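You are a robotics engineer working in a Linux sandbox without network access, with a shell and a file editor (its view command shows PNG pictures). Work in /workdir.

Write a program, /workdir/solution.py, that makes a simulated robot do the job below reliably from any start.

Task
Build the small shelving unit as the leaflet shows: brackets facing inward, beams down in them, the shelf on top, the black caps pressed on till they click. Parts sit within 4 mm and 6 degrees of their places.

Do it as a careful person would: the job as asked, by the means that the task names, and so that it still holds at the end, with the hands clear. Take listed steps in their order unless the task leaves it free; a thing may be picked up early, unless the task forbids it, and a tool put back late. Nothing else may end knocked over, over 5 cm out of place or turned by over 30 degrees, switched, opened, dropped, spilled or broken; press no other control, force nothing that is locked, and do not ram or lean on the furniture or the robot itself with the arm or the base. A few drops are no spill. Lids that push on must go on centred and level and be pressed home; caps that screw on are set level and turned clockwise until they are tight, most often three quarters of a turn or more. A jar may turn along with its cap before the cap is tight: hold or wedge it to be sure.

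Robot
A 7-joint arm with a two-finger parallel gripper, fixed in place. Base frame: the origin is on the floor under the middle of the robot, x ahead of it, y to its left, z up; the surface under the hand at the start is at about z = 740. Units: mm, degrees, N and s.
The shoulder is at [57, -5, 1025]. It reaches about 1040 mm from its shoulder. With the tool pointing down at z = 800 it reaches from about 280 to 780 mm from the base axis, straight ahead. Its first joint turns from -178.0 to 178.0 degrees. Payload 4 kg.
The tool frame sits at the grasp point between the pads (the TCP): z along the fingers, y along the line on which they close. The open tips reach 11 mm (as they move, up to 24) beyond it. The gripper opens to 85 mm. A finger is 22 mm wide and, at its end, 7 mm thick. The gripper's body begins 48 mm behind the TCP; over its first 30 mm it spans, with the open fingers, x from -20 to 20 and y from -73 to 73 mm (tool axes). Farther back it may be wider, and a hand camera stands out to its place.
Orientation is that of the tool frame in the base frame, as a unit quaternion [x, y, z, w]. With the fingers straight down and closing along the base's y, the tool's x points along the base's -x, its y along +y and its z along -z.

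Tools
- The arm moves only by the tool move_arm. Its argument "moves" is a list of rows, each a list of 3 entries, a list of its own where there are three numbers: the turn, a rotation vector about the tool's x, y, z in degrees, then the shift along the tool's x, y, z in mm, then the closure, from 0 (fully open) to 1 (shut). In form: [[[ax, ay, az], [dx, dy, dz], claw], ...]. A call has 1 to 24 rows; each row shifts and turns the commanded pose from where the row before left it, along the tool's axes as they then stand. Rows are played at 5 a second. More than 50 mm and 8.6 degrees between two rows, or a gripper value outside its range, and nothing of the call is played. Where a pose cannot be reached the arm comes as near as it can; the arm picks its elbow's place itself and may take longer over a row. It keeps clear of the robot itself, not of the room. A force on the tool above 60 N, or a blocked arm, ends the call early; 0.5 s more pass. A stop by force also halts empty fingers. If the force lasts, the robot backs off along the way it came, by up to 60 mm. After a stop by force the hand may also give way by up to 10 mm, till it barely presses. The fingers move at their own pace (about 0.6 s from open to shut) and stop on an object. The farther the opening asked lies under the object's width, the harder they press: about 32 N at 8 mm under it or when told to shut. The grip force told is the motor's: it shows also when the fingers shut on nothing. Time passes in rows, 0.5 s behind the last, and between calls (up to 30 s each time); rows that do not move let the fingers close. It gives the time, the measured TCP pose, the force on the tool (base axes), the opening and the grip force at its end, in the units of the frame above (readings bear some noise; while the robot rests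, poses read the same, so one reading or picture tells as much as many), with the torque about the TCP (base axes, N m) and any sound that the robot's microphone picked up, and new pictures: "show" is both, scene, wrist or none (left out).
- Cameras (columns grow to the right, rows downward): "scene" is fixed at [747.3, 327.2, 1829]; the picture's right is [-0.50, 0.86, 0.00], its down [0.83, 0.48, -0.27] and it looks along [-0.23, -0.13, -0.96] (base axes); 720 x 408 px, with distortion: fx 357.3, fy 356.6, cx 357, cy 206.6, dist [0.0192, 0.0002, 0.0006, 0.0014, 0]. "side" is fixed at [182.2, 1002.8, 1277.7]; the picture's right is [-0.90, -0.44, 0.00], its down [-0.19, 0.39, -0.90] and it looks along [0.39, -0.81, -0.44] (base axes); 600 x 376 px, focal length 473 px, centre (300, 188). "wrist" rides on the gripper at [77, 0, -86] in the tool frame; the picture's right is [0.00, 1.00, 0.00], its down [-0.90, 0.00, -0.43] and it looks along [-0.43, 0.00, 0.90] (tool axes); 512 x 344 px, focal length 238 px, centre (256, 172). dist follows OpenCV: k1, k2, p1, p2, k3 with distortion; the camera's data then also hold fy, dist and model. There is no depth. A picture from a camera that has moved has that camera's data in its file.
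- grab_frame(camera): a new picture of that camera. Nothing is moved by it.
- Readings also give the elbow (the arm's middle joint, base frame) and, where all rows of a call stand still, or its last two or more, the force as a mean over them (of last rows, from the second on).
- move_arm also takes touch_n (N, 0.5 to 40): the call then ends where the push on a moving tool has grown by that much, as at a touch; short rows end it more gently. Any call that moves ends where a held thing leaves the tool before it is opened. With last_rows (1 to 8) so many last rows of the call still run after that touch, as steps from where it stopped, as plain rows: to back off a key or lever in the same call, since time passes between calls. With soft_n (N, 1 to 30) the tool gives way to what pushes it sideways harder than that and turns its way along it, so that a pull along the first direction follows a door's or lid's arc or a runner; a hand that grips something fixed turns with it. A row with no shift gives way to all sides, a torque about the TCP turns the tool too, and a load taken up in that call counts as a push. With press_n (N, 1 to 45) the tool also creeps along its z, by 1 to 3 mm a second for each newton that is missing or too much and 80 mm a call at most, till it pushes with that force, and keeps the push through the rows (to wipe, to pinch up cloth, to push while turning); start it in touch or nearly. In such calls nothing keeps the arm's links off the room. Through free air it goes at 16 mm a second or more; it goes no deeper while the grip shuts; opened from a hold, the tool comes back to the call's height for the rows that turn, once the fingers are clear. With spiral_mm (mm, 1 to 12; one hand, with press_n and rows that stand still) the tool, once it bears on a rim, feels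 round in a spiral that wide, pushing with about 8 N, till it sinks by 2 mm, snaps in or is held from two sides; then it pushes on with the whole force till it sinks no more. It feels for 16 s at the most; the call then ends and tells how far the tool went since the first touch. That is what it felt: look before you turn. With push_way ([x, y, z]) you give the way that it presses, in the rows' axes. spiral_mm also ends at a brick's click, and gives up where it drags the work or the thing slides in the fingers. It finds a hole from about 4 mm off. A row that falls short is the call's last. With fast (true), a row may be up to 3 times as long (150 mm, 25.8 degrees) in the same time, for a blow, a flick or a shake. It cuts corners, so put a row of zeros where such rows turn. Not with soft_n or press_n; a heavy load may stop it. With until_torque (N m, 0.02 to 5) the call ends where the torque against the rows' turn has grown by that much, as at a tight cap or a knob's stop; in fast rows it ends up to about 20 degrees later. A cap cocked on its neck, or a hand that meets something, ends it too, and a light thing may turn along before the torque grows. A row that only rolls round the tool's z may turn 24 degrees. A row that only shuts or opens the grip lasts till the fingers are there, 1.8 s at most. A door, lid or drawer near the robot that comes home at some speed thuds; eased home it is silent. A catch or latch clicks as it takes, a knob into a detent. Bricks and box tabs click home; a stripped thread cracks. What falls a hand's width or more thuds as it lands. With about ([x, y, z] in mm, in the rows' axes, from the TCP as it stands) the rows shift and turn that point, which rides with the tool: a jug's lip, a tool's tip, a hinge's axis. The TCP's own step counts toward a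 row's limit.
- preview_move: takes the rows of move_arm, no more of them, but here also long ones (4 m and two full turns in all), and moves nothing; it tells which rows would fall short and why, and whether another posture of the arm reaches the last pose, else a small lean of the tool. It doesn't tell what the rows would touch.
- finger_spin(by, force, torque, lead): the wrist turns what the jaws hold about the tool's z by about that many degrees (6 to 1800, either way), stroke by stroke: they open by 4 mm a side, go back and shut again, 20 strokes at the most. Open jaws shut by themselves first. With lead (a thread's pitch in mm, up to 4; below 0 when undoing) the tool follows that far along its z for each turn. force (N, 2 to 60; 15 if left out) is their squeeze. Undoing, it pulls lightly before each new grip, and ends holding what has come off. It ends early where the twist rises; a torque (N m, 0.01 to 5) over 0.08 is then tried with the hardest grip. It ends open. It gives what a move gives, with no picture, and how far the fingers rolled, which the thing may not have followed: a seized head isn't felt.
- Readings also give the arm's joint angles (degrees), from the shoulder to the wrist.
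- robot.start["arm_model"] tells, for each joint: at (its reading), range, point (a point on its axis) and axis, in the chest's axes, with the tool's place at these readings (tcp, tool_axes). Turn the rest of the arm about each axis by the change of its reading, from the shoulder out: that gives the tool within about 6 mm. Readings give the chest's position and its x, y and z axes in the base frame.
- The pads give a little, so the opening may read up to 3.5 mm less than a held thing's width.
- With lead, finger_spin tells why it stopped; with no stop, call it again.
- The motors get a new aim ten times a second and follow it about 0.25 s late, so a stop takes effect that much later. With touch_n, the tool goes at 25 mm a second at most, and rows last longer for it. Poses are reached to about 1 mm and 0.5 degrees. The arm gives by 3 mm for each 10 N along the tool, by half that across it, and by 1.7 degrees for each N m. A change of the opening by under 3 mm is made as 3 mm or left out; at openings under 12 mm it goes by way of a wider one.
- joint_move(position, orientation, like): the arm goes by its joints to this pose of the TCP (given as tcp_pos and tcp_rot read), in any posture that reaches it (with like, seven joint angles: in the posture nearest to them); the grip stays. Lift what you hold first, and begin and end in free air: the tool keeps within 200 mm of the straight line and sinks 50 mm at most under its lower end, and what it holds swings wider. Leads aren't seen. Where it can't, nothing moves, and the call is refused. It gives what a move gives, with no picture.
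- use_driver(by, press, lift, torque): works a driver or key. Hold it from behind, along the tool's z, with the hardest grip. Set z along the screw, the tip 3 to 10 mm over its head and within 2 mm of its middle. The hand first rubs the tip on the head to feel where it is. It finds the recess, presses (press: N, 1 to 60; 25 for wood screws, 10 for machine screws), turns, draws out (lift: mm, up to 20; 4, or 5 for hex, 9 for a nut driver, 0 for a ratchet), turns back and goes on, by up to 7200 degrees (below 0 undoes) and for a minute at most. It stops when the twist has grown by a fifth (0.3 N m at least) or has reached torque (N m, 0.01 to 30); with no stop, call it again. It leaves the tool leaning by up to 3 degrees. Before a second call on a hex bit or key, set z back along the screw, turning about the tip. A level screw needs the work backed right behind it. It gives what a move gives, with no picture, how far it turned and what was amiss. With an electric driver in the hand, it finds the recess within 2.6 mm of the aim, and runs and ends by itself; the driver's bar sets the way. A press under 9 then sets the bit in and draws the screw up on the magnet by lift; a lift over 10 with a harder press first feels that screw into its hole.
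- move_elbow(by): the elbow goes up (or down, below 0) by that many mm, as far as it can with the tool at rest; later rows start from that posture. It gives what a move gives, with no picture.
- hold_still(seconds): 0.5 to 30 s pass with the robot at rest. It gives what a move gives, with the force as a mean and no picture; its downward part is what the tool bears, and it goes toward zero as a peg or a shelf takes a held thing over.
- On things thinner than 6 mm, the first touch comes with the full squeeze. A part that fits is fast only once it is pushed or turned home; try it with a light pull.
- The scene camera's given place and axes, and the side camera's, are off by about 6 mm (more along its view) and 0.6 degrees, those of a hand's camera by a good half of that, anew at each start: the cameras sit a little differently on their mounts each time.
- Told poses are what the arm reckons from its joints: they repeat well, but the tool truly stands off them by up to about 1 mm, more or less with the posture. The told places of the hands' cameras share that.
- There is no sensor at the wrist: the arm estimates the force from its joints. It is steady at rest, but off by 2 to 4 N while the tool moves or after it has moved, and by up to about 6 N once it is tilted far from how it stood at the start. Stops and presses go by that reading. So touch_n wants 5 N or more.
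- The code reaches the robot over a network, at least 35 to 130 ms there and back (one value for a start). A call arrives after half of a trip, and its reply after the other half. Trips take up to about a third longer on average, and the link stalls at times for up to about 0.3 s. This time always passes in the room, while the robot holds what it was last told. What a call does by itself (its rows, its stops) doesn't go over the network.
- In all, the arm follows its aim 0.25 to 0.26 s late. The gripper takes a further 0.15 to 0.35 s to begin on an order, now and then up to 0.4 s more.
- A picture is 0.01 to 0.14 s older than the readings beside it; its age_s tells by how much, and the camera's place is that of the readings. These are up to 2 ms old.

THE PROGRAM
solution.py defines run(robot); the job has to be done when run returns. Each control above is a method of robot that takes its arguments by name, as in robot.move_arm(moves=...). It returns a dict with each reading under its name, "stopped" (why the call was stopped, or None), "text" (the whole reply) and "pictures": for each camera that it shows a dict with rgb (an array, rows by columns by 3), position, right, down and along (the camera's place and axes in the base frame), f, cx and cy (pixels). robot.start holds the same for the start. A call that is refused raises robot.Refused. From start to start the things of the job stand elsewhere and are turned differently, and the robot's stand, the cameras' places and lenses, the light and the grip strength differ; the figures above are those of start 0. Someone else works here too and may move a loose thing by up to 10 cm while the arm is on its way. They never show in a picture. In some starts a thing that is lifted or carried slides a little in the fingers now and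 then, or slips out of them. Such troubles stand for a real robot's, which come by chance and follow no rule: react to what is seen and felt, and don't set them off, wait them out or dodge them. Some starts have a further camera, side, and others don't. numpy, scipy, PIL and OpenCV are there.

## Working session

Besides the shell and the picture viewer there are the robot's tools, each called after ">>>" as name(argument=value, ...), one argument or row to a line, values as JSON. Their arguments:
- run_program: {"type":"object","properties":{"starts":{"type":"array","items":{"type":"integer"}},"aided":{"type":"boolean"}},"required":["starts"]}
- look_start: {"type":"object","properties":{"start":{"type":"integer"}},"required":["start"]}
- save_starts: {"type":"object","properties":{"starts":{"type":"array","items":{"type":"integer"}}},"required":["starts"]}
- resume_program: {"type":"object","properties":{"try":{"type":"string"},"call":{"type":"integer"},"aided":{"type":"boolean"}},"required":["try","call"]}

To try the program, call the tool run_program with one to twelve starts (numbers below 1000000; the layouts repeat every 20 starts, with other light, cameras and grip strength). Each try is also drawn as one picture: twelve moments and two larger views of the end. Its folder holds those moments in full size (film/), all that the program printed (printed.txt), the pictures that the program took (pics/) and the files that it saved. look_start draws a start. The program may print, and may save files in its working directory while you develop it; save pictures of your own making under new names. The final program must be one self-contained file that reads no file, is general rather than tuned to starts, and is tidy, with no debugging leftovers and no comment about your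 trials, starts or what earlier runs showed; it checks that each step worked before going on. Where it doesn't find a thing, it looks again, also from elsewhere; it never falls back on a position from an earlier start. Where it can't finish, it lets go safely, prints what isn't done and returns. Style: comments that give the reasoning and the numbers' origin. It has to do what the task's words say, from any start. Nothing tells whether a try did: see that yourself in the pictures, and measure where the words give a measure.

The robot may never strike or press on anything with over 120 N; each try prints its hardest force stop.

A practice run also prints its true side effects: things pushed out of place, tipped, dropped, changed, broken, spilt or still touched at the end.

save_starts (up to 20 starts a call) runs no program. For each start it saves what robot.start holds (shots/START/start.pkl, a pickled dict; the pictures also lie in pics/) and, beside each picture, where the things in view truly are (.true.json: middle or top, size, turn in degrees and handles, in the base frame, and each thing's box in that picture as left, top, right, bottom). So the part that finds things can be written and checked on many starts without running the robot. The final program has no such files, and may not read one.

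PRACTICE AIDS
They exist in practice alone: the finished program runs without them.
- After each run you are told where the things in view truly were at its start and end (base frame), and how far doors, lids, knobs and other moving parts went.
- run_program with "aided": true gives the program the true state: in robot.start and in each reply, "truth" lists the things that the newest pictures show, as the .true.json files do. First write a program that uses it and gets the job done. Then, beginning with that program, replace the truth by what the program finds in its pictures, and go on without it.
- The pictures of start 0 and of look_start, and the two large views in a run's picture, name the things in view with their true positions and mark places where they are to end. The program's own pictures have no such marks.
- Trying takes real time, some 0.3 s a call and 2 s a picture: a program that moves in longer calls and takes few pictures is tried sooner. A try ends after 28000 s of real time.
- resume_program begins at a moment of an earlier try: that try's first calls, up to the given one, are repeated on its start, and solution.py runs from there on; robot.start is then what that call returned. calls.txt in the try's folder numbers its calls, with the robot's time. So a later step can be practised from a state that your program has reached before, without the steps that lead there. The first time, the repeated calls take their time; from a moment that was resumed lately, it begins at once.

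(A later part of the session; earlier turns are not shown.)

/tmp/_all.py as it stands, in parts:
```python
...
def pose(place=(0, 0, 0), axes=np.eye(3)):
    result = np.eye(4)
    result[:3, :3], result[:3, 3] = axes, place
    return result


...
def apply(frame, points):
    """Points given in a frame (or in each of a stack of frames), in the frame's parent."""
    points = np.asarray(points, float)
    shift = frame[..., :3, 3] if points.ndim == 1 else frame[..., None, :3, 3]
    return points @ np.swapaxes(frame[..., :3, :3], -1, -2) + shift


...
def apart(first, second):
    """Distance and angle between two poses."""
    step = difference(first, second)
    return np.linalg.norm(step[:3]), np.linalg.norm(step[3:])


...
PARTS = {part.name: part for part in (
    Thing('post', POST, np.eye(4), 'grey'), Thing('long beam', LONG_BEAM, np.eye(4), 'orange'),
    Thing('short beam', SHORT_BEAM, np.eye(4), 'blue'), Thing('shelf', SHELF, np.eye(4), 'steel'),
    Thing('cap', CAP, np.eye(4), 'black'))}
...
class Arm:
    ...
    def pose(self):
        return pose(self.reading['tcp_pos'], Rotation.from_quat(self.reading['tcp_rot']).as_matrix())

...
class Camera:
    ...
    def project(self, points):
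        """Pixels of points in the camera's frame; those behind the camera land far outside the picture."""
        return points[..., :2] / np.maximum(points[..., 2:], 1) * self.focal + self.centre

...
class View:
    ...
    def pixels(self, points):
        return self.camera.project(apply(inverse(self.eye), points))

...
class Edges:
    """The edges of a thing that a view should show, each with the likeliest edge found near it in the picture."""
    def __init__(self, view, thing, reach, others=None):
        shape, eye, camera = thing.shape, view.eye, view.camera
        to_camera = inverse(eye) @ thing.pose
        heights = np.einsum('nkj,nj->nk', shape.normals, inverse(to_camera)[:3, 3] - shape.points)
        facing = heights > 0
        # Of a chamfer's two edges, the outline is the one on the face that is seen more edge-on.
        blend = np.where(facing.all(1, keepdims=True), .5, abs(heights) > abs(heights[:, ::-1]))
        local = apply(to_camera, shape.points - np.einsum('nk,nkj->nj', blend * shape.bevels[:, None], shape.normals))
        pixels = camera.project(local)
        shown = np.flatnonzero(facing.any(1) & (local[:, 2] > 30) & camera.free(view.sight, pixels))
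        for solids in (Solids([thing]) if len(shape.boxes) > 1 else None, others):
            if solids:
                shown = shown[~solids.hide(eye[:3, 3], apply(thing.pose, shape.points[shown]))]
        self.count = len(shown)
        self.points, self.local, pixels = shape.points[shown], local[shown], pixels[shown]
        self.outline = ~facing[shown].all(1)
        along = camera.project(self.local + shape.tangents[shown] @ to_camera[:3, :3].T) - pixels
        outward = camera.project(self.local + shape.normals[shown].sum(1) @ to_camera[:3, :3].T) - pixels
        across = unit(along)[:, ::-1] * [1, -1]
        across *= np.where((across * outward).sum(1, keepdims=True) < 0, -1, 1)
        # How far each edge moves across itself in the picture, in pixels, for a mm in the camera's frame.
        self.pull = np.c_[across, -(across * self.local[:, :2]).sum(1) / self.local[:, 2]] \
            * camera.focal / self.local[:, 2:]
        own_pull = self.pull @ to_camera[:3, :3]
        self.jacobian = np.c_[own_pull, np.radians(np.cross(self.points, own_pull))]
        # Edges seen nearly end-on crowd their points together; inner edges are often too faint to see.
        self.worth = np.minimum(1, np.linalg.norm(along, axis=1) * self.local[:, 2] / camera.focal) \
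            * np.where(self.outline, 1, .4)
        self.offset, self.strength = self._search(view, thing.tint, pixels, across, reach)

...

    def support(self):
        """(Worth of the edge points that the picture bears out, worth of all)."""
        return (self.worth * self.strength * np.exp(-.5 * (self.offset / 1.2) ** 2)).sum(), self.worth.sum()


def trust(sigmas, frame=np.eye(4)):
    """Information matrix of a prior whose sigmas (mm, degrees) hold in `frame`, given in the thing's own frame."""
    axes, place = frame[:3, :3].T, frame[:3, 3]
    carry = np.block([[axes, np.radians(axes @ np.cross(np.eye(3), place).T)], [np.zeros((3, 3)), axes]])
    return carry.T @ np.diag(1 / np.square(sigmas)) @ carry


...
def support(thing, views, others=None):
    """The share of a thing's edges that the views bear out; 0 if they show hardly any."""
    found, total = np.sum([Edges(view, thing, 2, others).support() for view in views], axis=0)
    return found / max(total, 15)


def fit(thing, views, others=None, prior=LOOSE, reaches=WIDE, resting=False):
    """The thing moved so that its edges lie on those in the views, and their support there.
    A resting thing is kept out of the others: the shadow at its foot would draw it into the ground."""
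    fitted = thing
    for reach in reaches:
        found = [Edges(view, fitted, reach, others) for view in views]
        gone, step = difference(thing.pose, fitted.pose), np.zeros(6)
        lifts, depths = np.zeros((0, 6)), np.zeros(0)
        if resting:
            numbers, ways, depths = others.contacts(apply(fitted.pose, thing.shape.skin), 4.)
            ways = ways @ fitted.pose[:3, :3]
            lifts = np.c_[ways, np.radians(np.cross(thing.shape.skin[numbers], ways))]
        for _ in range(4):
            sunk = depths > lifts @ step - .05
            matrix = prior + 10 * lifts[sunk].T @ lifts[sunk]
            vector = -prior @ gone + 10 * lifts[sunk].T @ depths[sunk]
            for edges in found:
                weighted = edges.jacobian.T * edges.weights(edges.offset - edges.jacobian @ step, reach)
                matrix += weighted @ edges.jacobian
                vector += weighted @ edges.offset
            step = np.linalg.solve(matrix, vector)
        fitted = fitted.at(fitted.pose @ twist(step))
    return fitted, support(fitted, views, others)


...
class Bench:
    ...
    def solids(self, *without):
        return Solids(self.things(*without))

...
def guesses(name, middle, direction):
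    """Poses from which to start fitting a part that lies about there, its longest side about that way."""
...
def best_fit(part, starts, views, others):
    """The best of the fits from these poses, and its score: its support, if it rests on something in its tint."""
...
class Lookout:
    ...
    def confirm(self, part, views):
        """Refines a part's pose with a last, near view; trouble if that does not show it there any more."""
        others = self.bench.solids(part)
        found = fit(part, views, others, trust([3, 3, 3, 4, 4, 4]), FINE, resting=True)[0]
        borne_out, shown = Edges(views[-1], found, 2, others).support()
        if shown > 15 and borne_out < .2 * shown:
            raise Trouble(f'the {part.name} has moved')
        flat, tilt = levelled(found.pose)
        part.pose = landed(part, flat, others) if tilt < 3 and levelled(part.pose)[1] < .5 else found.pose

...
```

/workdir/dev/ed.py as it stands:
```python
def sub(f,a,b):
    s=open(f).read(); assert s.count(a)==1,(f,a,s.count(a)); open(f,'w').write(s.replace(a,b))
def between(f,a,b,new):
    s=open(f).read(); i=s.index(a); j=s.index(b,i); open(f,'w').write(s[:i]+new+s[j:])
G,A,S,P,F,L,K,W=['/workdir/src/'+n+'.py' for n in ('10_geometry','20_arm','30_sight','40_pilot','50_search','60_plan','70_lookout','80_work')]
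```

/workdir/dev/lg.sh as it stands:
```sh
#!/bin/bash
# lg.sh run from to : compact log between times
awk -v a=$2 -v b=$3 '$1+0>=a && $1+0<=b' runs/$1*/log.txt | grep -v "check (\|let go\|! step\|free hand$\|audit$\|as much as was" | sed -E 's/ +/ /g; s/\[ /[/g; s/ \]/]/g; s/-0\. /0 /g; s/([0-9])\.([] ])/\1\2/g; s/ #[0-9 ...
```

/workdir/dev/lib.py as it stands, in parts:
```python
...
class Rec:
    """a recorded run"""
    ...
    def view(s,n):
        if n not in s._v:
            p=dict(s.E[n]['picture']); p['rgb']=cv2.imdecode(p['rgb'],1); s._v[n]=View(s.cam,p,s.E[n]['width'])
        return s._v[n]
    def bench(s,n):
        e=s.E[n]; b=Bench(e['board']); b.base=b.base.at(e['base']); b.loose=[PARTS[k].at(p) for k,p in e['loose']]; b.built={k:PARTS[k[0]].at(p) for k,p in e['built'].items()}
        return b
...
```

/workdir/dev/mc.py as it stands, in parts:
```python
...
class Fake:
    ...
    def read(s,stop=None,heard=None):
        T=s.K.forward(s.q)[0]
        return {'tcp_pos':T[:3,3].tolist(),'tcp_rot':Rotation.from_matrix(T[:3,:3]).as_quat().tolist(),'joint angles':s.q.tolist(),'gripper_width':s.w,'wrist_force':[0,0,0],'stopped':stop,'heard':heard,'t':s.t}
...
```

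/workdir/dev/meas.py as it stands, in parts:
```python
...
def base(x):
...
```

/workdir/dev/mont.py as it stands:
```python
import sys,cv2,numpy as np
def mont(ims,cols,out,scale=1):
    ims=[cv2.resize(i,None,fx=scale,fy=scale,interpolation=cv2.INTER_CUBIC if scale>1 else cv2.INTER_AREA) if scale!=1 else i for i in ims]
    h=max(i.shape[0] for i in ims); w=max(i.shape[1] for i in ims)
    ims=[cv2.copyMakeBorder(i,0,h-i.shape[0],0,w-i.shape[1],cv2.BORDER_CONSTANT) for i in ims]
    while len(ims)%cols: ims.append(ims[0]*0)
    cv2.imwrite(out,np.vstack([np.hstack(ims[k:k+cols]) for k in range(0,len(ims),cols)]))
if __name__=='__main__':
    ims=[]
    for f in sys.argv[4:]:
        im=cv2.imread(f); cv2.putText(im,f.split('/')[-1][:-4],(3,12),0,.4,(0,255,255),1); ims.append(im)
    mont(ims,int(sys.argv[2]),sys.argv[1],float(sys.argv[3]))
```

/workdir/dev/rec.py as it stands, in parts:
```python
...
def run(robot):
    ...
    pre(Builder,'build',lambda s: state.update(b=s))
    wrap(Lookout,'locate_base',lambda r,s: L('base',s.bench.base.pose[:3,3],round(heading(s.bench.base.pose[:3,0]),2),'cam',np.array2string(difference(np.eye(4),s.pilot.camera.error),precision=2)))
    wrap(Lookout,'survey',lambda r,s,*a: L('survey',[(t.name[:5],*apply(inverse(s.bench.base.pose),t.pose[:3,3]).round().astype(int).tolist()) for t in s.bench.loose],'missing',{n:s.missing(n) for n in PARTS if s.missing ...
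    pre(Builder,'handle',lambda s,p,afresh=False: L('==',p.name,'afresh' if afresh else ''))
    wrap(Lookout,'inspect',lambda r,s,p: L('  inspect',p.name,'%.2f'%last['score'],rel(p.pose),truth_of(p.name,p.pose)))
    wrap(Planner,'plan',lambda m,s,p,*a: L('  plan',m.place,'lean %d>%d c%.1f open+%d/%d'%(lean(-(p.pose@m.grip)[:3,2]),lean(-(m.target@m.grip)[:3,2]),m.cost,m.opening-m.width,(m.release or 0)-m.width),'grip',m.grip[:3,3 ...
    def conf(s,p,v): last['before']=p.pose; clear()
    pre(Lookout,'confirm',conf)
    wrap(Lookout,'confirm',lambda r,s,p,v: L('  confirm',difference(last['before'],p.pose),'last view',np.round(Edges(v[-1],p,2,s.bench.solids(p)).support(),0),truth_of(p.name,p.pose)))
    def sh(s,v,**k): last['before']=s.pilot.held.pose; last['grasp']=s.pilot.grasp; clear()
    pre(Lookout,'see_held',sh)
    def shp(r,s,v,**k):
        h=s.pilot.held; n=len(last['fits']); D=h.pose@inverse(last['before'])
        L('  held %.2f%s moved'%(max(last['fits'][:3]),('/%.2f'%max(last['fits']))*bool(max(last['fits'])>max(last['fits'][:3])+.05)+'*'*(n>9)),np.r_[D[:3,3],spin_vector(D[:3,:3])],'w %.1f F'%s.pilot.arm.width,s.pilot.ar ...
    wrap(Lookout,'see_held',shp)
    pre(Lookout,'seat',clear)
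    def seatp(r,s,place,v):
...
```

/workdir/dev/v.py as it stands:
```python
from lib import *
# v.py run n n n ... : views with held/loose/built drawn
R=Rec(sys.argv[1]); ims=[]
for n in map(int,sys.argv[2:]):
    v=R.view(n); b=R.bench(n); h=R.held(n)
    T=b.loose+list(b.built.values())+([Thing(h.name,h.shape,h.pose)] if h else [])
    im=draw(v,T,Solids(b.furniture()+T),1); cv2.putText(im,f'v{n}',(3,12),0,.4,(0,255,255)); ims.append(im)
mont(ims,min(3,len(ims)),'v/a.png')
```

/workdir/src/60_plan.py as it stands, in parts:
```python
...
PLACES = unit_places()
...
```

```bash
cd /workdir; grep -n "! step" runs/020_start20/log.txt | head -8 | cut -c1-80; T=$(grep -m4 "! step" runs/020_start20/log.txt | tail -1 | awk '{print int($1)}'); dev/lg.sh 020_start20 $((T-75)) $((T+40)) 160
```

```text
190: 902.0 #521 v124   ! step the fingers did not get hold of the cap
212: 975.8 #560 v133   ! step the held thing left the tool
255:1138.0 #675 v164   ! step the cap is not where it was
314:1307.6 #788 v196   ! step the cap does not go in
330:1368.4 #820 v203   ! step the cap is not where it was
345:1460.7 #870 v218   ! step the cap is not where it was
372:1556.6 #931 v235   ! step the fingers did not get hold of the post
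387:1607.2 #962 v244   ! step the post has moved
1252.4 v179 hollow side 1 (up 1.0): 0.015
1252.4 v179 hollow side 1 (up 1.0): 0.019
1252.4 v179 inspect cap 0.92 [-74.4 193.6 8] x[0.34 0.94 -0] z[0 0 1] | err [-0.1 0 0.3] tilt 0 yaw 160.0
1252.4 v179 plan ('cap', 2) lean 0>0 c2.0 open+22/22 grip [0 0 18] 
1258.1 v180 confirm [0 0.1 0 0 0 -0] last view [62 75] | err [-0.2 0.1 0.3] tilt 0 yaw 160.0
1264.2 v181 held 0.82 moved [0.1 -0.6 -0.2 0 0 0] w 24.8 | err [-0.4 -0.5 0.7] tilt 0 yaw 160.0
1267.4 v182 held 0.83* moved [0 0.5 0 0 0 0] w 24.8 | err [-1 -0.2 0.5] tilt 0 yaw 160.0
1275.3 v183 held 0.73* moved [0 0.5 0 0 0 -0] w 24.8 | err [-0.6 0.3 0.4] tilt 0 yaw -180.0
1275.3 v183 seat [0.35] [0.2 -1.2 0 0] part [-0.2 2 28.2]
1277.1 v184 held 0.75* moved [0 0.5 0 0 0 0] w 24.8 | err [-1 0.5 0.3] tilt 0 yaw -180.0
1277.1 v184 seat [0.3] [0 -1.1 0 0] part [-0.4 0.1 28.1]
1280.2 v185 held 0.52* moved [0 0 0 0 0 -0] w 24.8 | err [-1.1 1.3 -0] tilt 0 yaw 180.0
1280.2 v185 height 16.6
1280.2 v185 height 16.6
1282.3 v186 held 0.75* moved [0 0.5 0 0 0 0] w 24.8 | err [-0.2 1 0.1] tilt 0 yaw 180.0
1282.3 v186 seat [0.39] [0.3 -1 0 0] part [0.1 0.6 27.8]
1285.1 v187 held 0.50* moved [0 0 0 0 0 -0] w 24.8 | err [-0.7 1.3 -0] tilt 0 yaw -180.0
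1285.1 v187 height 16.5
1285.1 v187 height 16.5
1287.2 v188 held 0.74* moved [0 -0.5 0 0 0 0] w 24.8 | err [-0.9 0.6 -0] tilt 0 yaw -180.0
1287.2 v188 seat [0.39] [0.5 -0.8 0 0] part [0.2 -1.1 27.7]
1289.1 v189 held 0.75* moved [0 -0.5 0 0 0 -0] w 24.8 | err [-0.4 0.2 -0.1] tilt 0 yaw -180.0
1289.1 v189 seat [0.38] [0.4 -0.9 0 0] part [-0.1 0.6 28.7]
1292.3 v190 held 0.52* moved [0 0.5 0 0 0 -0] w 24.8 | err [-1.2 1.4 -0.2] tilt 0 yaw 180.0
1292.3 v190 height 16.5
1292.3 v190 height 16.5
1294.4 v191 held 0.75* moved [0 -0.5 0 0 0 0] w 24.8 | err [-0.7 0.5 0.5] tilt 0 yaw 180.0
1294.4 v191 seat [0.36] [0.2 -0.8 0 0] part [-0.3 0.9 28.2]
1296.3 v192 held 0.74* moved [0 0.5 0 0 0 0] w 24.8 | err [-0.3 1.1 0.3] tilt 0 yaw -180.0
1296.3 v192 seat [0.38] [0.2 -0.6 0 0] part [0.1 0.3 28.1]
1299.4 v193 held 0.46* moved [0 0 0 0 0 -0] w 24.8 | err [-1 0.8 0.8] tilt 0 yaw -180.0
1299.4 v193 height 16.5
1299.4 v193 height 16.5
1301.5 v194 held 0.73* moved [0 0 0 0 0 0] w 24.8 | err [-0.8 1.2 -0.2] tilt 0 yaw -180.0
1301.5 v194 seat [0.39] [0.4 -0.5 0 0] part [-0.6 -1.7 27.5]
1303.4 v195 held 0.75* moved [0 0.5 0 0 0 -0] w 24.8 | err [-1.1 1.2 -0.2] tilt 0 yaw -180.0
1303.4 v195 seat [0.34] [0.4 -0.7 0 0] part [1.1 0.5 28.6]
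1306.4 v196 held 0.52* moved [0 0 0 0 0 -0] w 24.8 | err [-0.8 2.1 -0.1] tilt 0 yaw 180.0
1306.4 v196 height 16.5
1306.4 v196 height 16.5
1322.7 v197 held 0.76* moved [0 0 0 0 0 -0] w 24.8 | err [-1.8 -0.2 0.2] tilt 0 yaw -60.0
```

View /workdir/runs/020_start48/film.png

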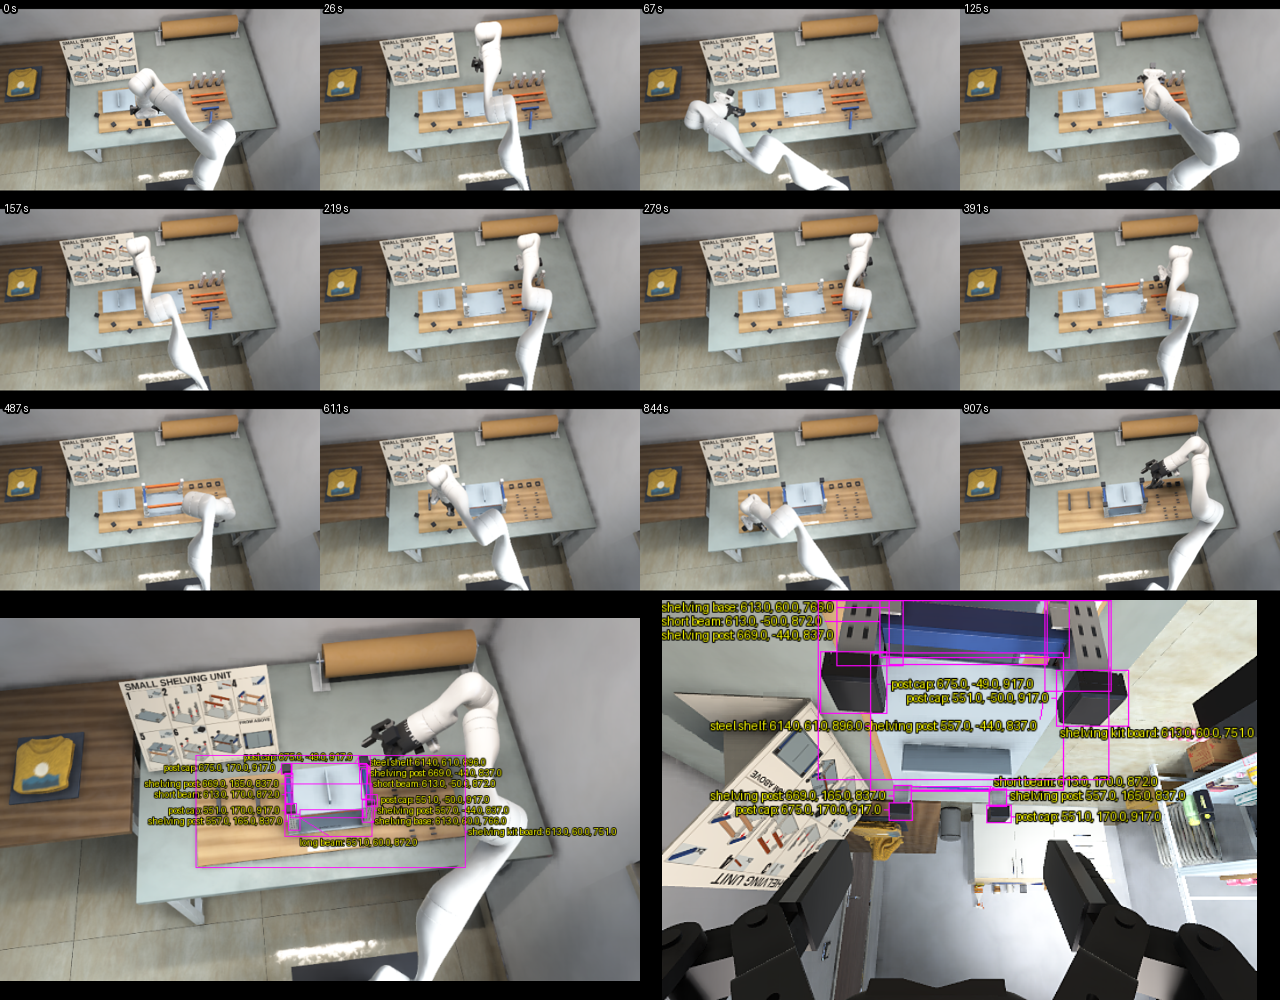

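```bash
cd /workdir; dev/lg.sh 020_start20 880 1250 150 | grep -v "hollow\|seat\|confirm"; dev/lg.sh 020_start20 1307 1560 170 | grep -v "hollow\|seat\|confirm\|held 0"
```

```text
 932.7 v128 == cap 
 956.6 v130 inspect cap 0.69 [35.2 432.8 -1] x[0.47 -0.88 0] z[0 0 1] | err [-0.5 -0.8 0.3] tilt 0 yaw -152.0
 956.6 v130 plan ('cap', 2) lean 15>14 c2.6 open+22/22 grip [5.3 0 19.8] 
 968.0 v132 held 0.87 moved [0.3 0 0.3 0 0 0] w 24.8 | err [-0.5 0 0.3] tilt 0 yaw -152.0
 971.3 v133 held 0.87* moved [0 0 0 0 0 0] w 24.8 | err [-0.4 -0.1 -0.1] tilt 0 yaw -152.0
 973.5 v133 robot: the held thing left the tool thud w 0.0
 975.8 v133 ! go the held thing left the tool [42.1 46.5 -1.1 42.6 -8.1 83.5 49.9] [512.4 481.4 1016.3] 
1043.8 v146 survey [('cap', -64, 287, 8), ('cap', 26, 232, 14)] missing {}
1043.8 v146 == cap 
1055.3 v148 inspect cap 0.53 [26.1 232.3 14] x[-0.97 -0.25 0.01] z[-0.12 0.54 0.83] | err [-0.6 -0.2 0.3] tilt 35 yaw 104.0
1055.3 v148 plan None lean 18>14 c3.4 open+22/22 grip [0 5.3 19.8] [-92 -450 -1] x[1 0 0] z[0 0 1]
1066.3 v150 held 0.65 moved [0.3 0.6 0.2 0 0 -0] w 24.8 | err [-1.1 0.1 0.2] tilt 34 yaw 106.0
1069.5 v151 held 0.80* moved [0.1 0.5 0 0 0 -0] w 24.8 | err [-1.5 -0.7 0.3] tilt 34 yaw 106.0
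1078.5 v152 held 0.76* moved [0 0 0 0 0 -0] w 24.8 | err [0.1 0 -0] tilt 1 yaw -90.0
1080.3 v153 held 0.74* moved [0 0 0 0 0 -0] w 24.8 | err [1 0.2 -0.2] tilt 1 yaw -90.0
1092.6 v155 inspect cap 0.60 [-92.8 -450.6 -1] x[1 0 0] z[0 0 1] | err [-0.3 0.8 0.2] tilt 0 yaw -89.0
1092.6 v155 plan ('cap', 2) lean 0>0 c2.0 open+22/22 grip [0 0 18] 
1102.0 v157 held 0.74 moved [0.4 -0.6 0.2 0 0.1 0] w 24.8 | err [-0.9 0.5 0.1] tilt 0 yaw -91.0
1105.2 v158 held 0.76* moved [0 0.5 0 0 0 -0] w 24.8 | err [-0.6 0.1 0.1] tilt 0 yaw -91.0
1109.7 v159 held 0.77* moved [0 0 0 0 0 -0] w 24.8 | err [-0.7 0.5 0.5] tilt 0 yaw -90.0
1111.6 v160 held 0.77* moved [0 0 0 0 0 0] w 24.8 | err [-0.6 -0.2 0.3] tilt 0 yaw -90.0
1115.6 v161 held 0.75* moved [0 0.5 0 0 0 -0] w 24.8 | err [-1.3 0 0.2] tilt 0 yaw -90.0
1115.6 v161 height 1.0
1115.6 v161 press from z 935.9
1118.0 v161 robot: snap w 24.8
1119.6 v161 pressed 1 z 934.8
1138.0 v164 ! inspect the cap is not where it was
1138.0 v164 ! check the cap is not where it was
1228.3 v177 survey [('cap', -64, 287, 8), ('cap', -74, 194, 8)] missing {}
1228.3 v177 == cap 
1359.1 v201 == cap 
1368.4 v203 ! inspect the cap is not where it was
1449.0 v216 survey [('cap', -92, -450, -1), ('cap', 77, -7, 21)] missing {}
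1449.0 v216 == cap 
1460.7 v218 ! inspect the cap is not where it was
1514.4 v228 inspect post 0.35 [62.2 -113.5 114] x[-1 -0.06 -0] z[0 0 1] | err [-0.6 -12.9 26.2] tilt 2 yaw 90.0
1514.4 v228 ! check the post is not in its place
1535.6 v232 == post 
1542.3 v234 inspect post 0.39 [62.6 -113.5 114] x[1 0.05 0] z[0 0 -1] | err [10.8 -12.2 26.2] tilt 2 yaw 90.0
1542.3 v234 plan None lean 60>29 c6.4 open+22/22 grip [0 20.7 -46.9] [-115 270 9] x[1 0 0] z[0 -1 0]
```

```bash
cd /workdir; sed -n 245,256p runs/020_start20/log.txt | cut -c1-170; dev/lg.sh 020_start20 1307 1360 170;  python3 dev/v.py 020_start20 160 161 162 163 196 197
```

```text
1111.6 #653 v160   seat [0.69] [ 1.  -0.4  0.   0. ] part [ 0.1 -0.3 28.1]
1111.6 #654 v160     robot: stopped in row 12: the force on the tool changed by as much as was ask None F [0.6, -0.4, 2.0] w 24.8
1115.6 #656 v161   held 0.75* moved [-0.   0.5 -0.   0.  -0.  -0. ] w 24.8 F [1.1 0.  1.1] | err [-1.3  0.   0.2] tilt 0 yaw -90.0
1115.6 #656 v161     height 1.0 F [1.1 0.  1.1]
1115.6 #656 v161     press from z 935.9
1118.0 #660 v161     robot:  snap F [-1.1, -0.6, 16.3] w 24.8
1119.6 #661 v161     pressed 1 F [ 1.2 -0.7  1.8] z 934.8
1119.6 #661 v161   let go
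1138.0 #675 v164   ! inspect the cap is not where it was
1138.0 #675 v164   ! check the cap is not where it was
1138.0 #675 v164   ! step the cap is not where it was
1138.0 #675 v164 free hand
1322.7 v197 held 0.76* moved [0 0 0 0 0 -0] w 24.8 | err [-1.8 -0.2 0.2] tilt 0 yaw -60.0
1359.1 v201 == cap 
```

View /workdir/v/a.png

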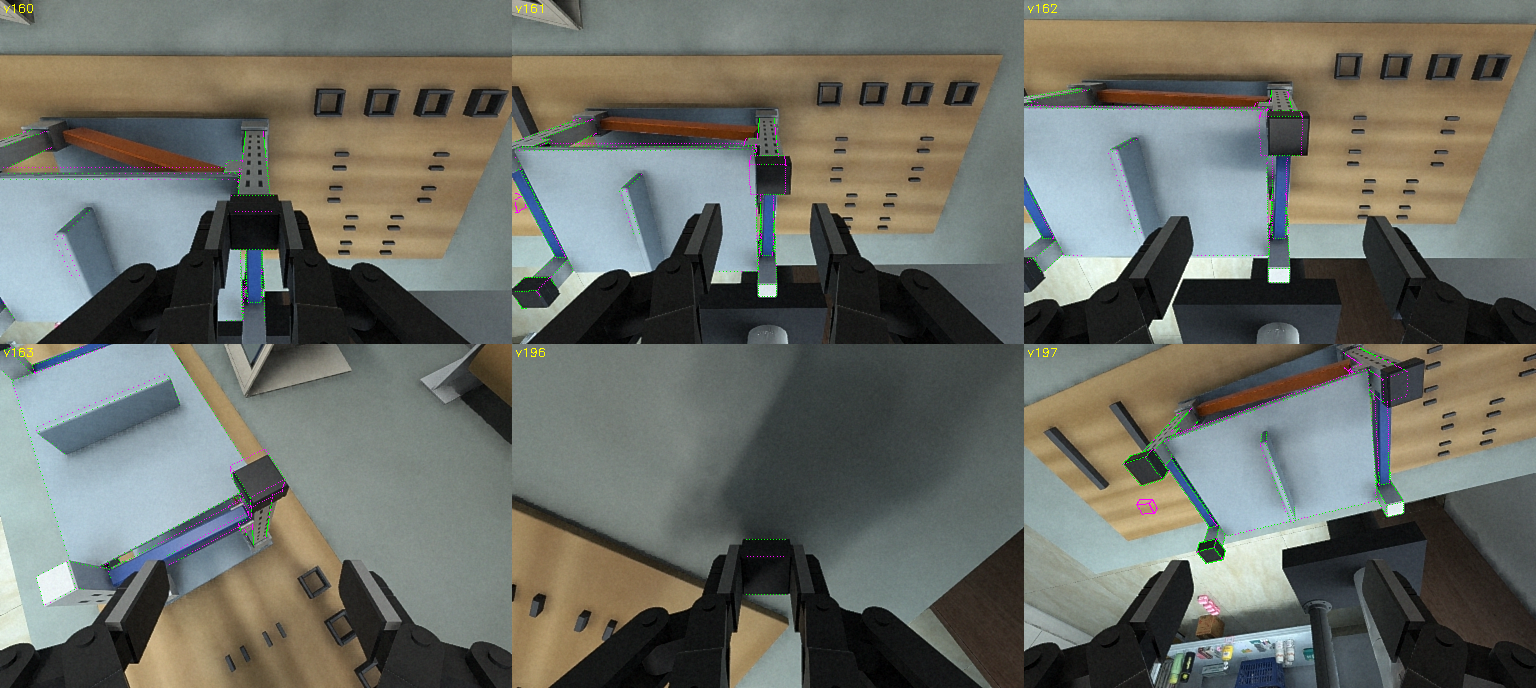

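```bash
cd /workdir; python3 - <<'EOF'
import sys; sys.path.insert(0,'dev')
from lib import *
R=Rec('020_start20'); last=None
for n,e in enumerate(R.E[:240]):
    s=sorted((t['name'][:6],tuple(np.round(t['centre']).astype(int).tolist()),t['tilt']) for t in e['truth'] or [] if ('long' in t['name'] and t['centre'][0]>540 and abs(t['centre'][1]-110)<30) or (t['name']=='shelving post' and np.hypot(t['centre'][0]-570,t['centre'][1]-5)<30))
    if s!=last and s: print(n,e['caller'][-3:],s); last=s
EOF
dev/lg.sh 020_start20 690 905 150 | grep -v "hollow\|confirm"
```

```text
37 ['fit_in', '_line_up', 'picture'] [('shelvi', (568, 5, 883), 0)]
38 ['fit_in', '_line_up', 'picture'] [('shelvi', (570, 6, 883), 0)]
39 ['handle', 'fit_in', 'picture'] [('shelvi', (570, 6, 837), 0)]
40 ['handle', 'fit_in', 'picture'] [('shelvi', (569, 5, 837), 0)]
60 ['fit_in', '_line_up', 'picture'] [('long b', (574, 97, 946), 180), ('shelvi', (569, 5, 837), 0)]
61 ['fit_in', '_line_up', 'picture'] [('long b', (576, 97, 961), 180), ('shelvi', (569, 5, 837), 0)]
62 ['handle', 'fit_in', 'picture'] [('long b', (575, 97, 867), 153), ('shelvi', (569, 3, 837), 2)]
63 ['handle', 'fit_in', 'picture'] [('long b', (575, 103, 820), 147), ('shelvi', (569, 6, 837), 0)]
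86 ['handle', 'fit_in', 'picture'] [('long b', (575, 104, 820), 147), ('shelvi', (570, 6, 837), 0)]
87 ['handle', 'fit_in', 'picture'] [('long b', (575, 105, 820), 147), ('shelvi', (570, 6, 837), 0)]
95 ['handle', 'fit_in', 'picture'] [('long b', (575, 108, 819), 148), ('shelvi', (570, 6, 837), 0)]
120 ['handle', 'fit_in', 'picture'] [('long b', (575, 109, 819), 148), ('shelvi', (570, 6, 837), 0)]
160 ['handle', 'fit_in', 'picture'] [('long b', (575, 110, 818), 148), ('shelvi', (570, 6, 837), 0)]
161 ['handle', 'fit_in', 'picture'] [('long b', (575, 107, 792), 166), ('shelvi', (570, 4, 837), 2)]
192 ['handle', 'fit_in', 'picture'] [('long b', (575, 108, 792), 166), ('shelvi', (570, 4, 837), 2)]
 698.9 v94 held 0.42/0.75* moved [0 0 5.2 -0.1 0 -0.1] w 5.9 | err [-1.1 -0.4 0.5] tilt 0 yaw 90.0
 698.9 v94 seat [0 0.72 0.34 0.7] [0 -0.1 0 -0] part [0.5 0.3 54.3]
 700.9 v95 held 0.74* moved [-0.1 0 0 0 0 0] w 5.9 | err [-0.6 0.2 0.3] tilt 0 yaw 90.0
 700.9 v95 seat [0 0.63 0 0.68] [-0.2 0.2 0 -0] part [0.3 -0.5 59]
 710.6 v96 held 0.76* moved [0.1 0 -0.1 0 0.1 -0] w 5.9 | err [-1.2 0.3 1] tilt 1 yaw 90.0
 710.6 v96 height -0.7
 715.2 v97 == cap 
 726.3 v99 inspect cap 0.64 [-149.9 -17.2 3.9] x[0.88 -0.1 0.46] z[-0.46 0.05 0.89] | err [-0.5 0.2 0.1] tilt 29 yaw -96.0
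 726.3 v99 plan None lean 2>29 c3.9 open+22/22 grip [5.9 0 20.3] [-92 -450 -1] x[0 1 -0] z[0 0 1]
 740.0 v101 held 0.63 moved [0.3 1.2 0.3 0 0 0] w 24.8 | err [-0.6 0.9 0.2] tilt 29 yaw -96.0
 743.2 v102 held 0.70* moved [0 0 0 0 0 -0] w 24.8 | err [-0.4 1 -0.2] tilt 29 yaw -96.0
 762.7 v103 held 0.62* moved [0 0 0 0 0 -0] w 24.8 | err [-2.1 0.5 0.1] tilt 1 yaw 0.0
 781.2 v105 inspect cap 0.66 [-91.4 -449.3 -1] x[-1 0 -0] z[0 0 1] | err [-0.9 0.2 0.2] tilt 0 yaw 0.0
 781.2 v105 plan ('cap', 0) lean 0>0 c1.4 open+22/22 grip [0 0 18] 
 792.5 v107 held 0.74 moved [0.1 0.6 -0.1 0 0 0] w 24.8 | err [-1.2 0.7 0.2] tilt 0 yaw -1.0
 795.7 v108 held 0.82* moved [0.1 0 0 0 0 0] w 24.8 | err [-1.3 0.6 0.6] tilt 0 yaw -1.0
 806.3 v109 held 0.37/0.88* moved [0.1 0 -0.6 0 4.5 -0] w 24.8 | err [-0.6 1.5 1.5] tilt 1 yaw 180.0
 806.3 v109 seat [0.86] [0 0.6 0 0] part [-0.9 0.5 28.2]
 808.6 v110 held 0.89* moved [0 -0.5 0 0 0 0] w 24.8 | err [-0.9 2 2.1] tilt 4 yaw -180.0
 808.6 v110 seat [0.82] [0.1 0.7 0 0] part [-0.3 -0.1 28.8]
 812.6 v111 held 0.87* moved [0 0 0 0 0 0] w 24.8 | err [-0.6 1.4 1.7] tilt 4 yaw 180.0
 812.6 v111 height 3.4
 812.6 v111 press from z 937.6
 815.0 v111 robot: snap w 24.8
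 816.6 v111 pressed 1 z 935.8
 821.0 v112 == cap 
 829.9 v114 inspect cap 0.65 [-122.6 253 8] x[0.53 -0.85 0] z[0 0 1] | err [-1.3 0.4 0.3] tilt 0 yaw 32.0
 829.9 v114 plan ('cap', 1) lean 0>0 c1.7 open+22/22 grip [0 0 18] 
 843.2 v116 held 0.69 moved [0.2 1.2 0.1 0 0 0] w 24.8 | err [-0.2 -1.6 -0.9] tilt 0 yaw 32.0
 846.4 v117 held 0.75* moved [0 0 0 0 0 0] w 24.8 | err [-1 -1.6 -0.7] tilt 0 yaw 32.0
 850.7 v118 held 0.75* moved [0 -0.5 0 0 0 -0] w 24.8 | err [0.1 -1 -0.7] tilt 0 yaw 90.0
 850.7 v118 seat [0.68] [0.1 0.3 0 0] part [-1.4 -0.7 27]
 852.6 v119 held 0.75* moved [0 0 0 0 0 -0] w 24.8 | err [-0.1 -0.3 0.2] tilt 0 yaw 90.0
 852.6 v119 seat [0.66] [0.1 0.5 0 0] part [0.5 -0.2 27.9]
 856.3 v120 held 0.74* moved [0 0.5 0 0 0 0] w 24.8 | err [0 -1 -0.2] tilt 0 yaw 90.0
 856.3 v120 height 0.4
 856.3 v120 press from z 936.0
 858.7 v120 robot: snap w 24.8
 860.2 v120 pressed 1 z 934.7
 864.7 v121 == cap 
 873.1 v123 inspect cap 0.69 [-64.4 286.9 8] x[-0.96 0.27 -0] z[0 0 1] | err [-1.1 0.4 0.3] tilt 0 yaw 165.0
 873.1 v123 plan ('cap', 2) lean 0>0 c2.0 open+22/22 grip [0 0 18] 
```

```bash
cd /workdir; grep -E " v(5[5-9]|6[0-4]) " runs/020_start20/log.txt | sed -E 's/ +/ /g' | cut -c1-170;  python3 dev/v.py 020_start20 58 59 60 61 62 63
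```

```text
 427.5 #224 v55 held 0.95* moved [-0. 0. 0. 0. -0. -0.] w 22.1 F [ 1.6 -0.4 -0.5] | err [-0. -0.3 0.3] tilt 90 yaw 101.0
 429.8 #225 v55 let go
 456.6 #238 v57 inspect long beam 0.70 [-115.5 -449.3 91.5] x[ 0. -0. -1.] z[1. 0.05 0. ] | err [-1.1 0.1 0.7] tilt 90 yaw -90.0
 456.6 #238 v57 plan ('long beam', 0) lean 60>29 c3.9 open+22/22 grip [ 13. 0. -13.8] 
 460.5 #241 v58 confirm [-0. 0. 0.1 -0.4 0. -0. ] last view [126. 143.] | err [-1. 0.1 0.7] tilt 90 yaw -90.0
 466.3 #246 v59 held 0.83 moved [ 0. 0.2 0.1 0.1 0. -0.1] w 11.9 F [-0.1 1.2 -1.3] | err [-0.3 -0.3 1. ] tilt 90 yaw 117.0
 469.5 #249 v60 held 0.78/0.86* moved [-0. 0. 0. -0.1 -0. 0.1] w 11.9 F [-1. 1. -1.6] | err [-2. 0.6 14.1] tilt 90 yaw -3.0
 475.7 #252 v61 held 0.65/0.85* moved [-7.3 0.3 12.9 -0.1 0. 0.1] w 11.9 F [ 1.6 0.3 -0.1] | err [ -0.8 13.8 -12.4] tilt 180 yaw 90.0
 475.7 #252 v61 seat [0. 0.66] [ 0.1 -0. 0. -0. ] part [ 0.3 1.1 61.3]
 477.9 #255 v62 held 0.83* moved [ 0. -0.1 -0. -0. 0. 0. ] w 11.9 F [ 0.8 0.2 -1.1] | err [ -1.2 13.8 -12.8] tilt 180 yaw 90.0
 477.9 #255 v62 seat [0. 0.72] [ 0. 0. -0. -0.1] part [ 0.3 -0.5 75.9]
 486.8 #259 v63 held 0.36/0.88* moved [ 7.3 -0. -1.3 0. 26. 0.1] w 11.9 F [0.9 1.2 2. ] | err [-0.7 -5.4 -6.1] tilt 153 yaw 90.0
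 486.8 #259 v63 height -11.3 F [0.9 1.2 2. ]
 486.8 #259 v63 let go
 491.9 #264 v64 check ('long beam', 0) [0.47] | err [-0.7 7.5 52.3] tilt 147 yaw 90.0
 491.9 #264 v64 == long beam 
```

View /workdir/v/a.png

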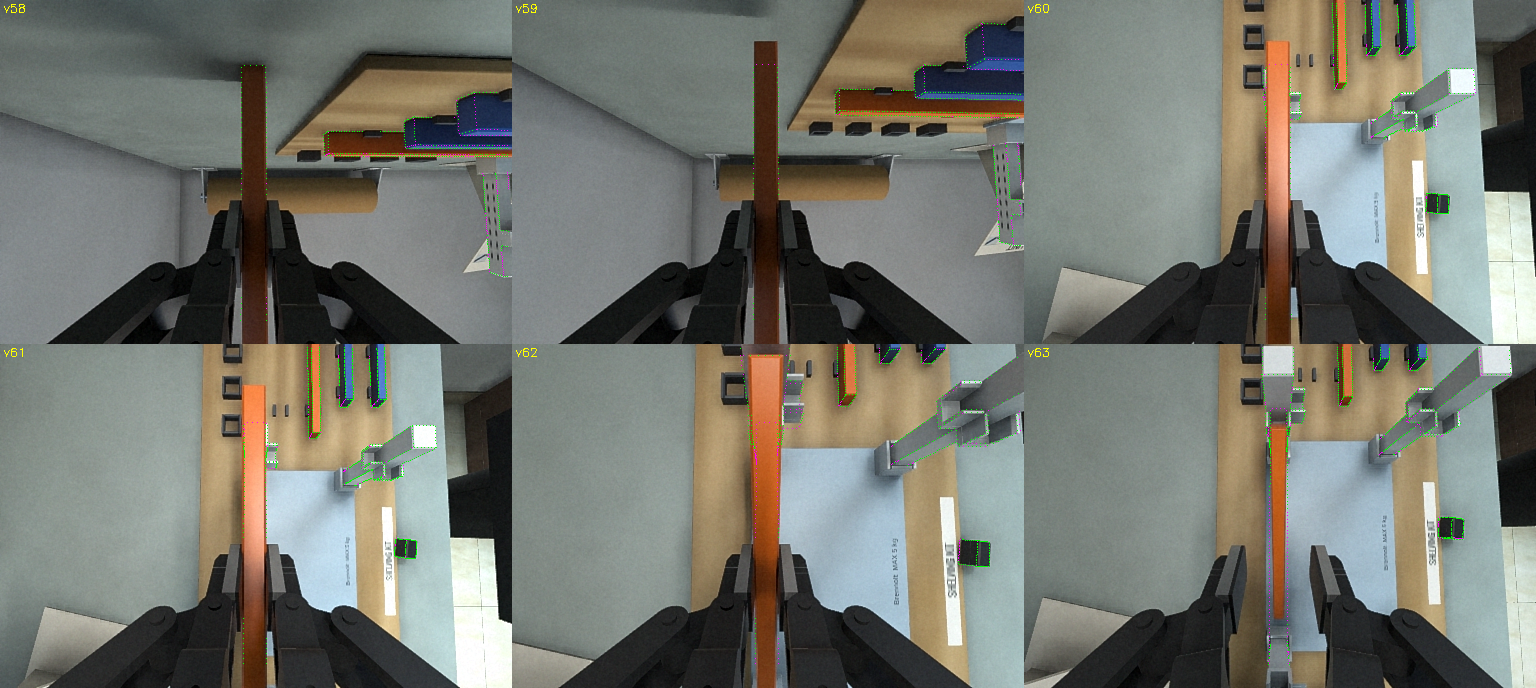

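```bash
cd /workdir; cat > dev/c1.py <<'EOF'
from lib import *
# shares of checks (single view after letting go, and audits), plain and by direction
def by_dir(thing,views,others,p):
    tot=np.zeros((2,3))
    for v in views:
        e=Edges(v,thing,2,others)
        if not e.count: continue
        idx=[np.flatnonzero((thing.shape.points==q).all(1))[0] for q in e.points]; t=thing.shape.tangents[idx]
        tot+=np.array([(e.worth*e.strength*np.exp(-.5*(e.offset/1.2)**2))@t,e.worth@t])
    w=tot[1]**p*np.minimum(tot[1]/3,1)
    return (tot[0]/np.maximum(tot[1],1e-6))@w/max(w.sum(),1e-6)
one=collections.defaultdict(list); aud=collections.defaultdict(list)
for run in sys.argv[1:]:
    R=Rec(run); E=R.E
    for n,e in enumerate(E):
        if e['caller'][-2]=='fit_in' and not e['held']:
            b=R.bench(n); pl=list(b.built)[-1]; p=b.built[pl]; V=[R.view(n)]; o=b.solids(p); f,s=fit(p,V,o,trust([2]*6),(6,4,2.5,2))
            one[pl[0]].append((s,by_dir(f,V,o,1/3),apart(f.pose,b.base.pose@PLACES[pl])[0],int(run[-2:]),n))
        if n>3 and all('audit' in x['caller'] and 'check' not in x['caller'] for x in E[n-3:n+1]) and 'audit' not in E[n-4]['caller']:
            b=R.bench(n); V=[R.view(k) for k in range(n-3,n+1)]
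            for pl,p in b.built.items():
                o=b.solids(p); f,s=fit(p,V,o,trust([2]*6),(6,4,2.5,2))
                aud[pl[0]+' cov'*(('shelf',0) in b.built and 'beam' in pl[0])].append((s,by_dir(f,V,o,1/3),apart(f.pose,b.base.pose@PLACES[pl])[0],int(run[-2:]),n))
for T,nm in ((one,'one'),(aud,'audit')):
    for k,v in T.items():
        v=np.array(v); print(nm,k,len(v),'plain',np.percentile(v[:,0],[0,10,50]),'dir',np.percentile(v[:,1],[0,10,50]),'dist',np.percentile(v[:,2],[50,90,100]),'worst',v[v[:,0].argmin(),3:])
EOF
cd dev; python3 c1.py 020_start17 020_start29 020_start30 020_start44 020_start45 020_start46 020_start48 019_start27 019_start31 019_start20; python3 c1.py 020_start20 | grep "long"
```

```text
one post 40 plain [0.51 0.65 0.74] dir [0.51 0.65 0.75] dist [0.51 0.85 1.03] worst [31. 23.]
one long beam 20 plain [0.49 0.68 0.87] dir [0.58 0.72 0.85] dist [1.05 1.7  2.13] worst [ 29. 103.]
one short beam 20 plain [0.72 0.75 0.8 ] dir [0.71 0.73 0.79] dist [0.59 0.77 1.94] worst [30. 79.]
one shelf 10 plain [0.8  0.81 0.84] dir [0.76 0.77 0.81] dist [0.67 1.32 1.86] worst [30. 95.]
one cap 40 plain [0.72 0.81 0.86] dir [0.7  0.84 0.88] dist [1.43 2.05 2.27] worst [ 31. 164.]
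audit post 120 plain [0.46 0.59 0.66] dir [0.44 0.61 0.66] dist [0.68 1.32 1.97] worst [ 31. 184.]
audit long beam cov 34 plain [0.   0.   0.06] dir [0.   0.   0.06] dist [0.35 0.6  0.74] worst [ 17. 186.]
audit short beam cov 34 plain [0.47 0.56 0.7 ] dir [0.44 0.5  0.6 ] dist [0.74 1.66 2.41] worst [ 48. 144.]
audit shelf 17 plain [0.75 0.77 0.81] dir [0.74 0.76 0.8 ] dist [0.67 1.03 1.14] worst [ 31. 184.]
audit cap 48 plain [0.68 0.74 0.81] dir [0.68 0.75 0.81] dist [0.68 1.02 1.24] worst [ 46. 174.]
audit long beam 8 plain [0.68 0.78 0.86] dir [0.67 0.73 0.79] dist [0.54 0.86 1.21] worst [ 46. 106.]
audit short beam 1 plain [0.81 0.81 0.81] dir [0.72 0.72 0.72] dist [0.34 0.34 0.34] worst [ 46. 106.]
one long beam 2 plain [0.47 0.52 0.69] dir [0.46 0.5  0.68] dist [1.47 1.89 1.99] worst [20. 63.]
audit long beam cov 48 plain [0.   0.01 0.01] dir [0.01 0.01 0.03] dist [0.27 0.48 1.48] worst [ 20. 276.]
```

```bash
cd /workdir/dev; cat > i1.py <<'EOF'
from lib import *
import lib
# replay inspections against the truth
def terr(e,name,T):
    tr=[t for t in e['truth'] or [] if t['name'].endswith(name) and t['name']!='shelving base']
    if not tr: return np.full(3,999.),0
    sh=PARTS[name].shape.corners; c=apply(T,(sh.min(0)+sh.max(0))/2)
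    t=min(tr,key=lambda t:np.linalg.norm(c-t['centre'])); return c-t['centre'],t['tilt']
import re
for run in sys.argv[1:]:
    R=Rec(run); E=R.E; out=[]
    for m in re.finditer(r'v(\d+) == (post|long beam|short beam|shelf|cap)',open(R.dir+'/log.txt').read()):
        n,name=int(m[1]),m[2]
        if n+1>=len(E) or 'inspect' not in E[n+1]['caller']: continue
        b=R.bench(n); V=[R.view(n),R.view(n+1)]
        c=[t for t in b.loose if t.name==name]
        p=min(c,key=lambda t:sum(np.linalg.norm(v.pixels(t.pose[:3,3])-(256,135)) for v in V))
        longest=p.pose[:3,np.argmax(np.diff(p.shape.boxes[0],axis=0))]
        f,s=best_fit(p,[p.pose]+guesses(name,p.pose[:3,3],longest),V,b.solids(p)); er,tilt=terr(E[n+1],name,f.pose)
        out.append((s,np.linalg.norm(er)))
        if s<.45 or np.linalg.norm(er)>2.5: print(' ',run[-2:],n,name,'%.2f'%s,er.round(1),tilt,f.pose[2,:3])
    print(run,len(out),np.percentile(out,[10,50,90],axis=0).T.ravel(),flush=True)
EOF
export OMP_NUM_THREADS=1; (python3 i1.py 019_start20 019_start30 017_start23 > /tmp/i0.txt & python3 i1.py 020_start29 020_start17 020_start44 020_start46 019_start31 > /tmp/i1.txt; wait); cat /tmp/i0.txt /tmp/i1.txt
cat > e10.py <<'EOF'
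from ed import *
sub(S,"self.points, self.local, pixels = shape.points[shown], local[shown], pixels[shown]","self.points, self.tangents = shape.points[shown], shape.tangents[shown]\n        self.local, pixels = local[shown], pixels[shown]")
sub(S,"camera.project(self.local + shape.tangents[shown] @","camera.project(self.local + self.tangents @")
between(S,"    def support(self):","def trust(",'''    def support(self):
        """The worth of the edge points that the picture bears out, and that of all, by the axis they run along."""
        return np.array([self.strength * np.exp(-.5 * (self.offset / 1.2) ** 2) * self.worth, self.worth]) @ self.tangents


''')
between(S,'''    """The share of a thing's edges that''',"def fit(thing",'''    """The share of a thing's edges that the views bear out; 0 if they show hardly any.  The few edges across
    a long thing are all that tells where it ends, so each direction counts by the cube root of its worth."""
    found, total = np.sum([Edges(view, thing, 2, others).support() for view in views], axis=0) + [[0], [1e-6]]
    return np.average(found / total, weights=np.cbrt(total) * np.minimum(total, 3)) * min(total.sum() / 15, 1)


''')
sub(K,"borne_out, shown = Edges(views[-1], found, 2, others).support()","borne_out, shown = Edges(views[-1], found, 2, others).support().sum(1)")
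sub('rec.py',"s.bench.solids(p)).support(),0)","s.bench.solids(p)).support().sum(1),0)")
EOF
python3 e10.py; echo NEW;  (python3 i1.py 019_start20 019_start30 017_start23 > /tmp/i0.txt & python3 i1.py 020_start29 020_start17 020_start44 020_start46 019_start31 > /tmp/i1.txt; wait); cat /tmp/i0.txt /tmp/i1.txt
```

```text
019_start20 23 [0.62 0.72 0.81 0.51 0.9  1.21]
  30 80 long beam 0.57 [-0.  -0.4  6.1] 90 [-0.    0.79  0.62]
019_start30 22 [0.58 0.73 0.77 0.76 0.88 1.11]
017_start23 15 [0.72 0.76 0.82 0.74 0.99 1.47]
  29 138 cap 0.00 [ 11.  -44.1   0.5] 0 [0. 0. 1.]
  29 169 cap 0.37 [0.3 0.3 0.5] 0 [-0.  0.  1.]
020_start29 16 [0.46 0.75 0.79 0.72 0.95 1.37]
020_start17 17 [0.67 0.72 0.84 0.33 0.63 1.04]
  44 136 cap 0.40 [-1.  -0.7  1.4] 25 [0.   0.39 0.92]
  44 150 cap 0.00 [33.2 64.2  1.1] 0 [0. 0. 1.]
020_start44 16 [0.52 0.72 0.83 1.05 1.19 1.66]
020_start46 16 [0.63 0.7  0.77 0.44 0.87 1.21]
  31 100 cap 0.00 [ 12.2 -84.9   1.2] 180 [0. 0. 1.]
019_start31 15 [0.6  0.69 0.77 1.17 1.32 1.98]
NEW
019_start20 23 [0.62 0.72 0.8  0.51 0.9  1.21]
019_start30 22 [0.64 0.73 0.77 0.76 0.88 1.03]
017_start23 15 [0.73 0.76 0.82 0.74 0.99 1.47]
  29 138 cap 0.00 [ 11.  -44.1   0.5] 0 [0. 0. 1.]
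  29 169 cap 0.37 [0.3 0.3 0.5] 0 [-0.  0.  1.]
020_start29 16 [0.49 0.76 0.8  0.72 0.95 1.37]
020_start17 17 [0.68 0.72 0.84 0.33 0.63 0.97]
  44 136 cap 0.39 [-1.  -0.6  1.4] 25 [ 0.39 -0.    0.92]
  44 150 cap 0.00 [33.2 64.2  1.1] 0 [0. 0. 1.]
020_start44 16 [0.47 0.75 0.82 1.05 1.19 1.67]
020_start46 16 [0.66 0.71 0.77 0.44 0.87 1.21]
  31 100 cap 0.00 [ 12.2 -84.9   1.2] 180 [0. 0. 1.]
019_start31 15 [0.61 0.69 0.77 1.17 1.31 1.98]
```

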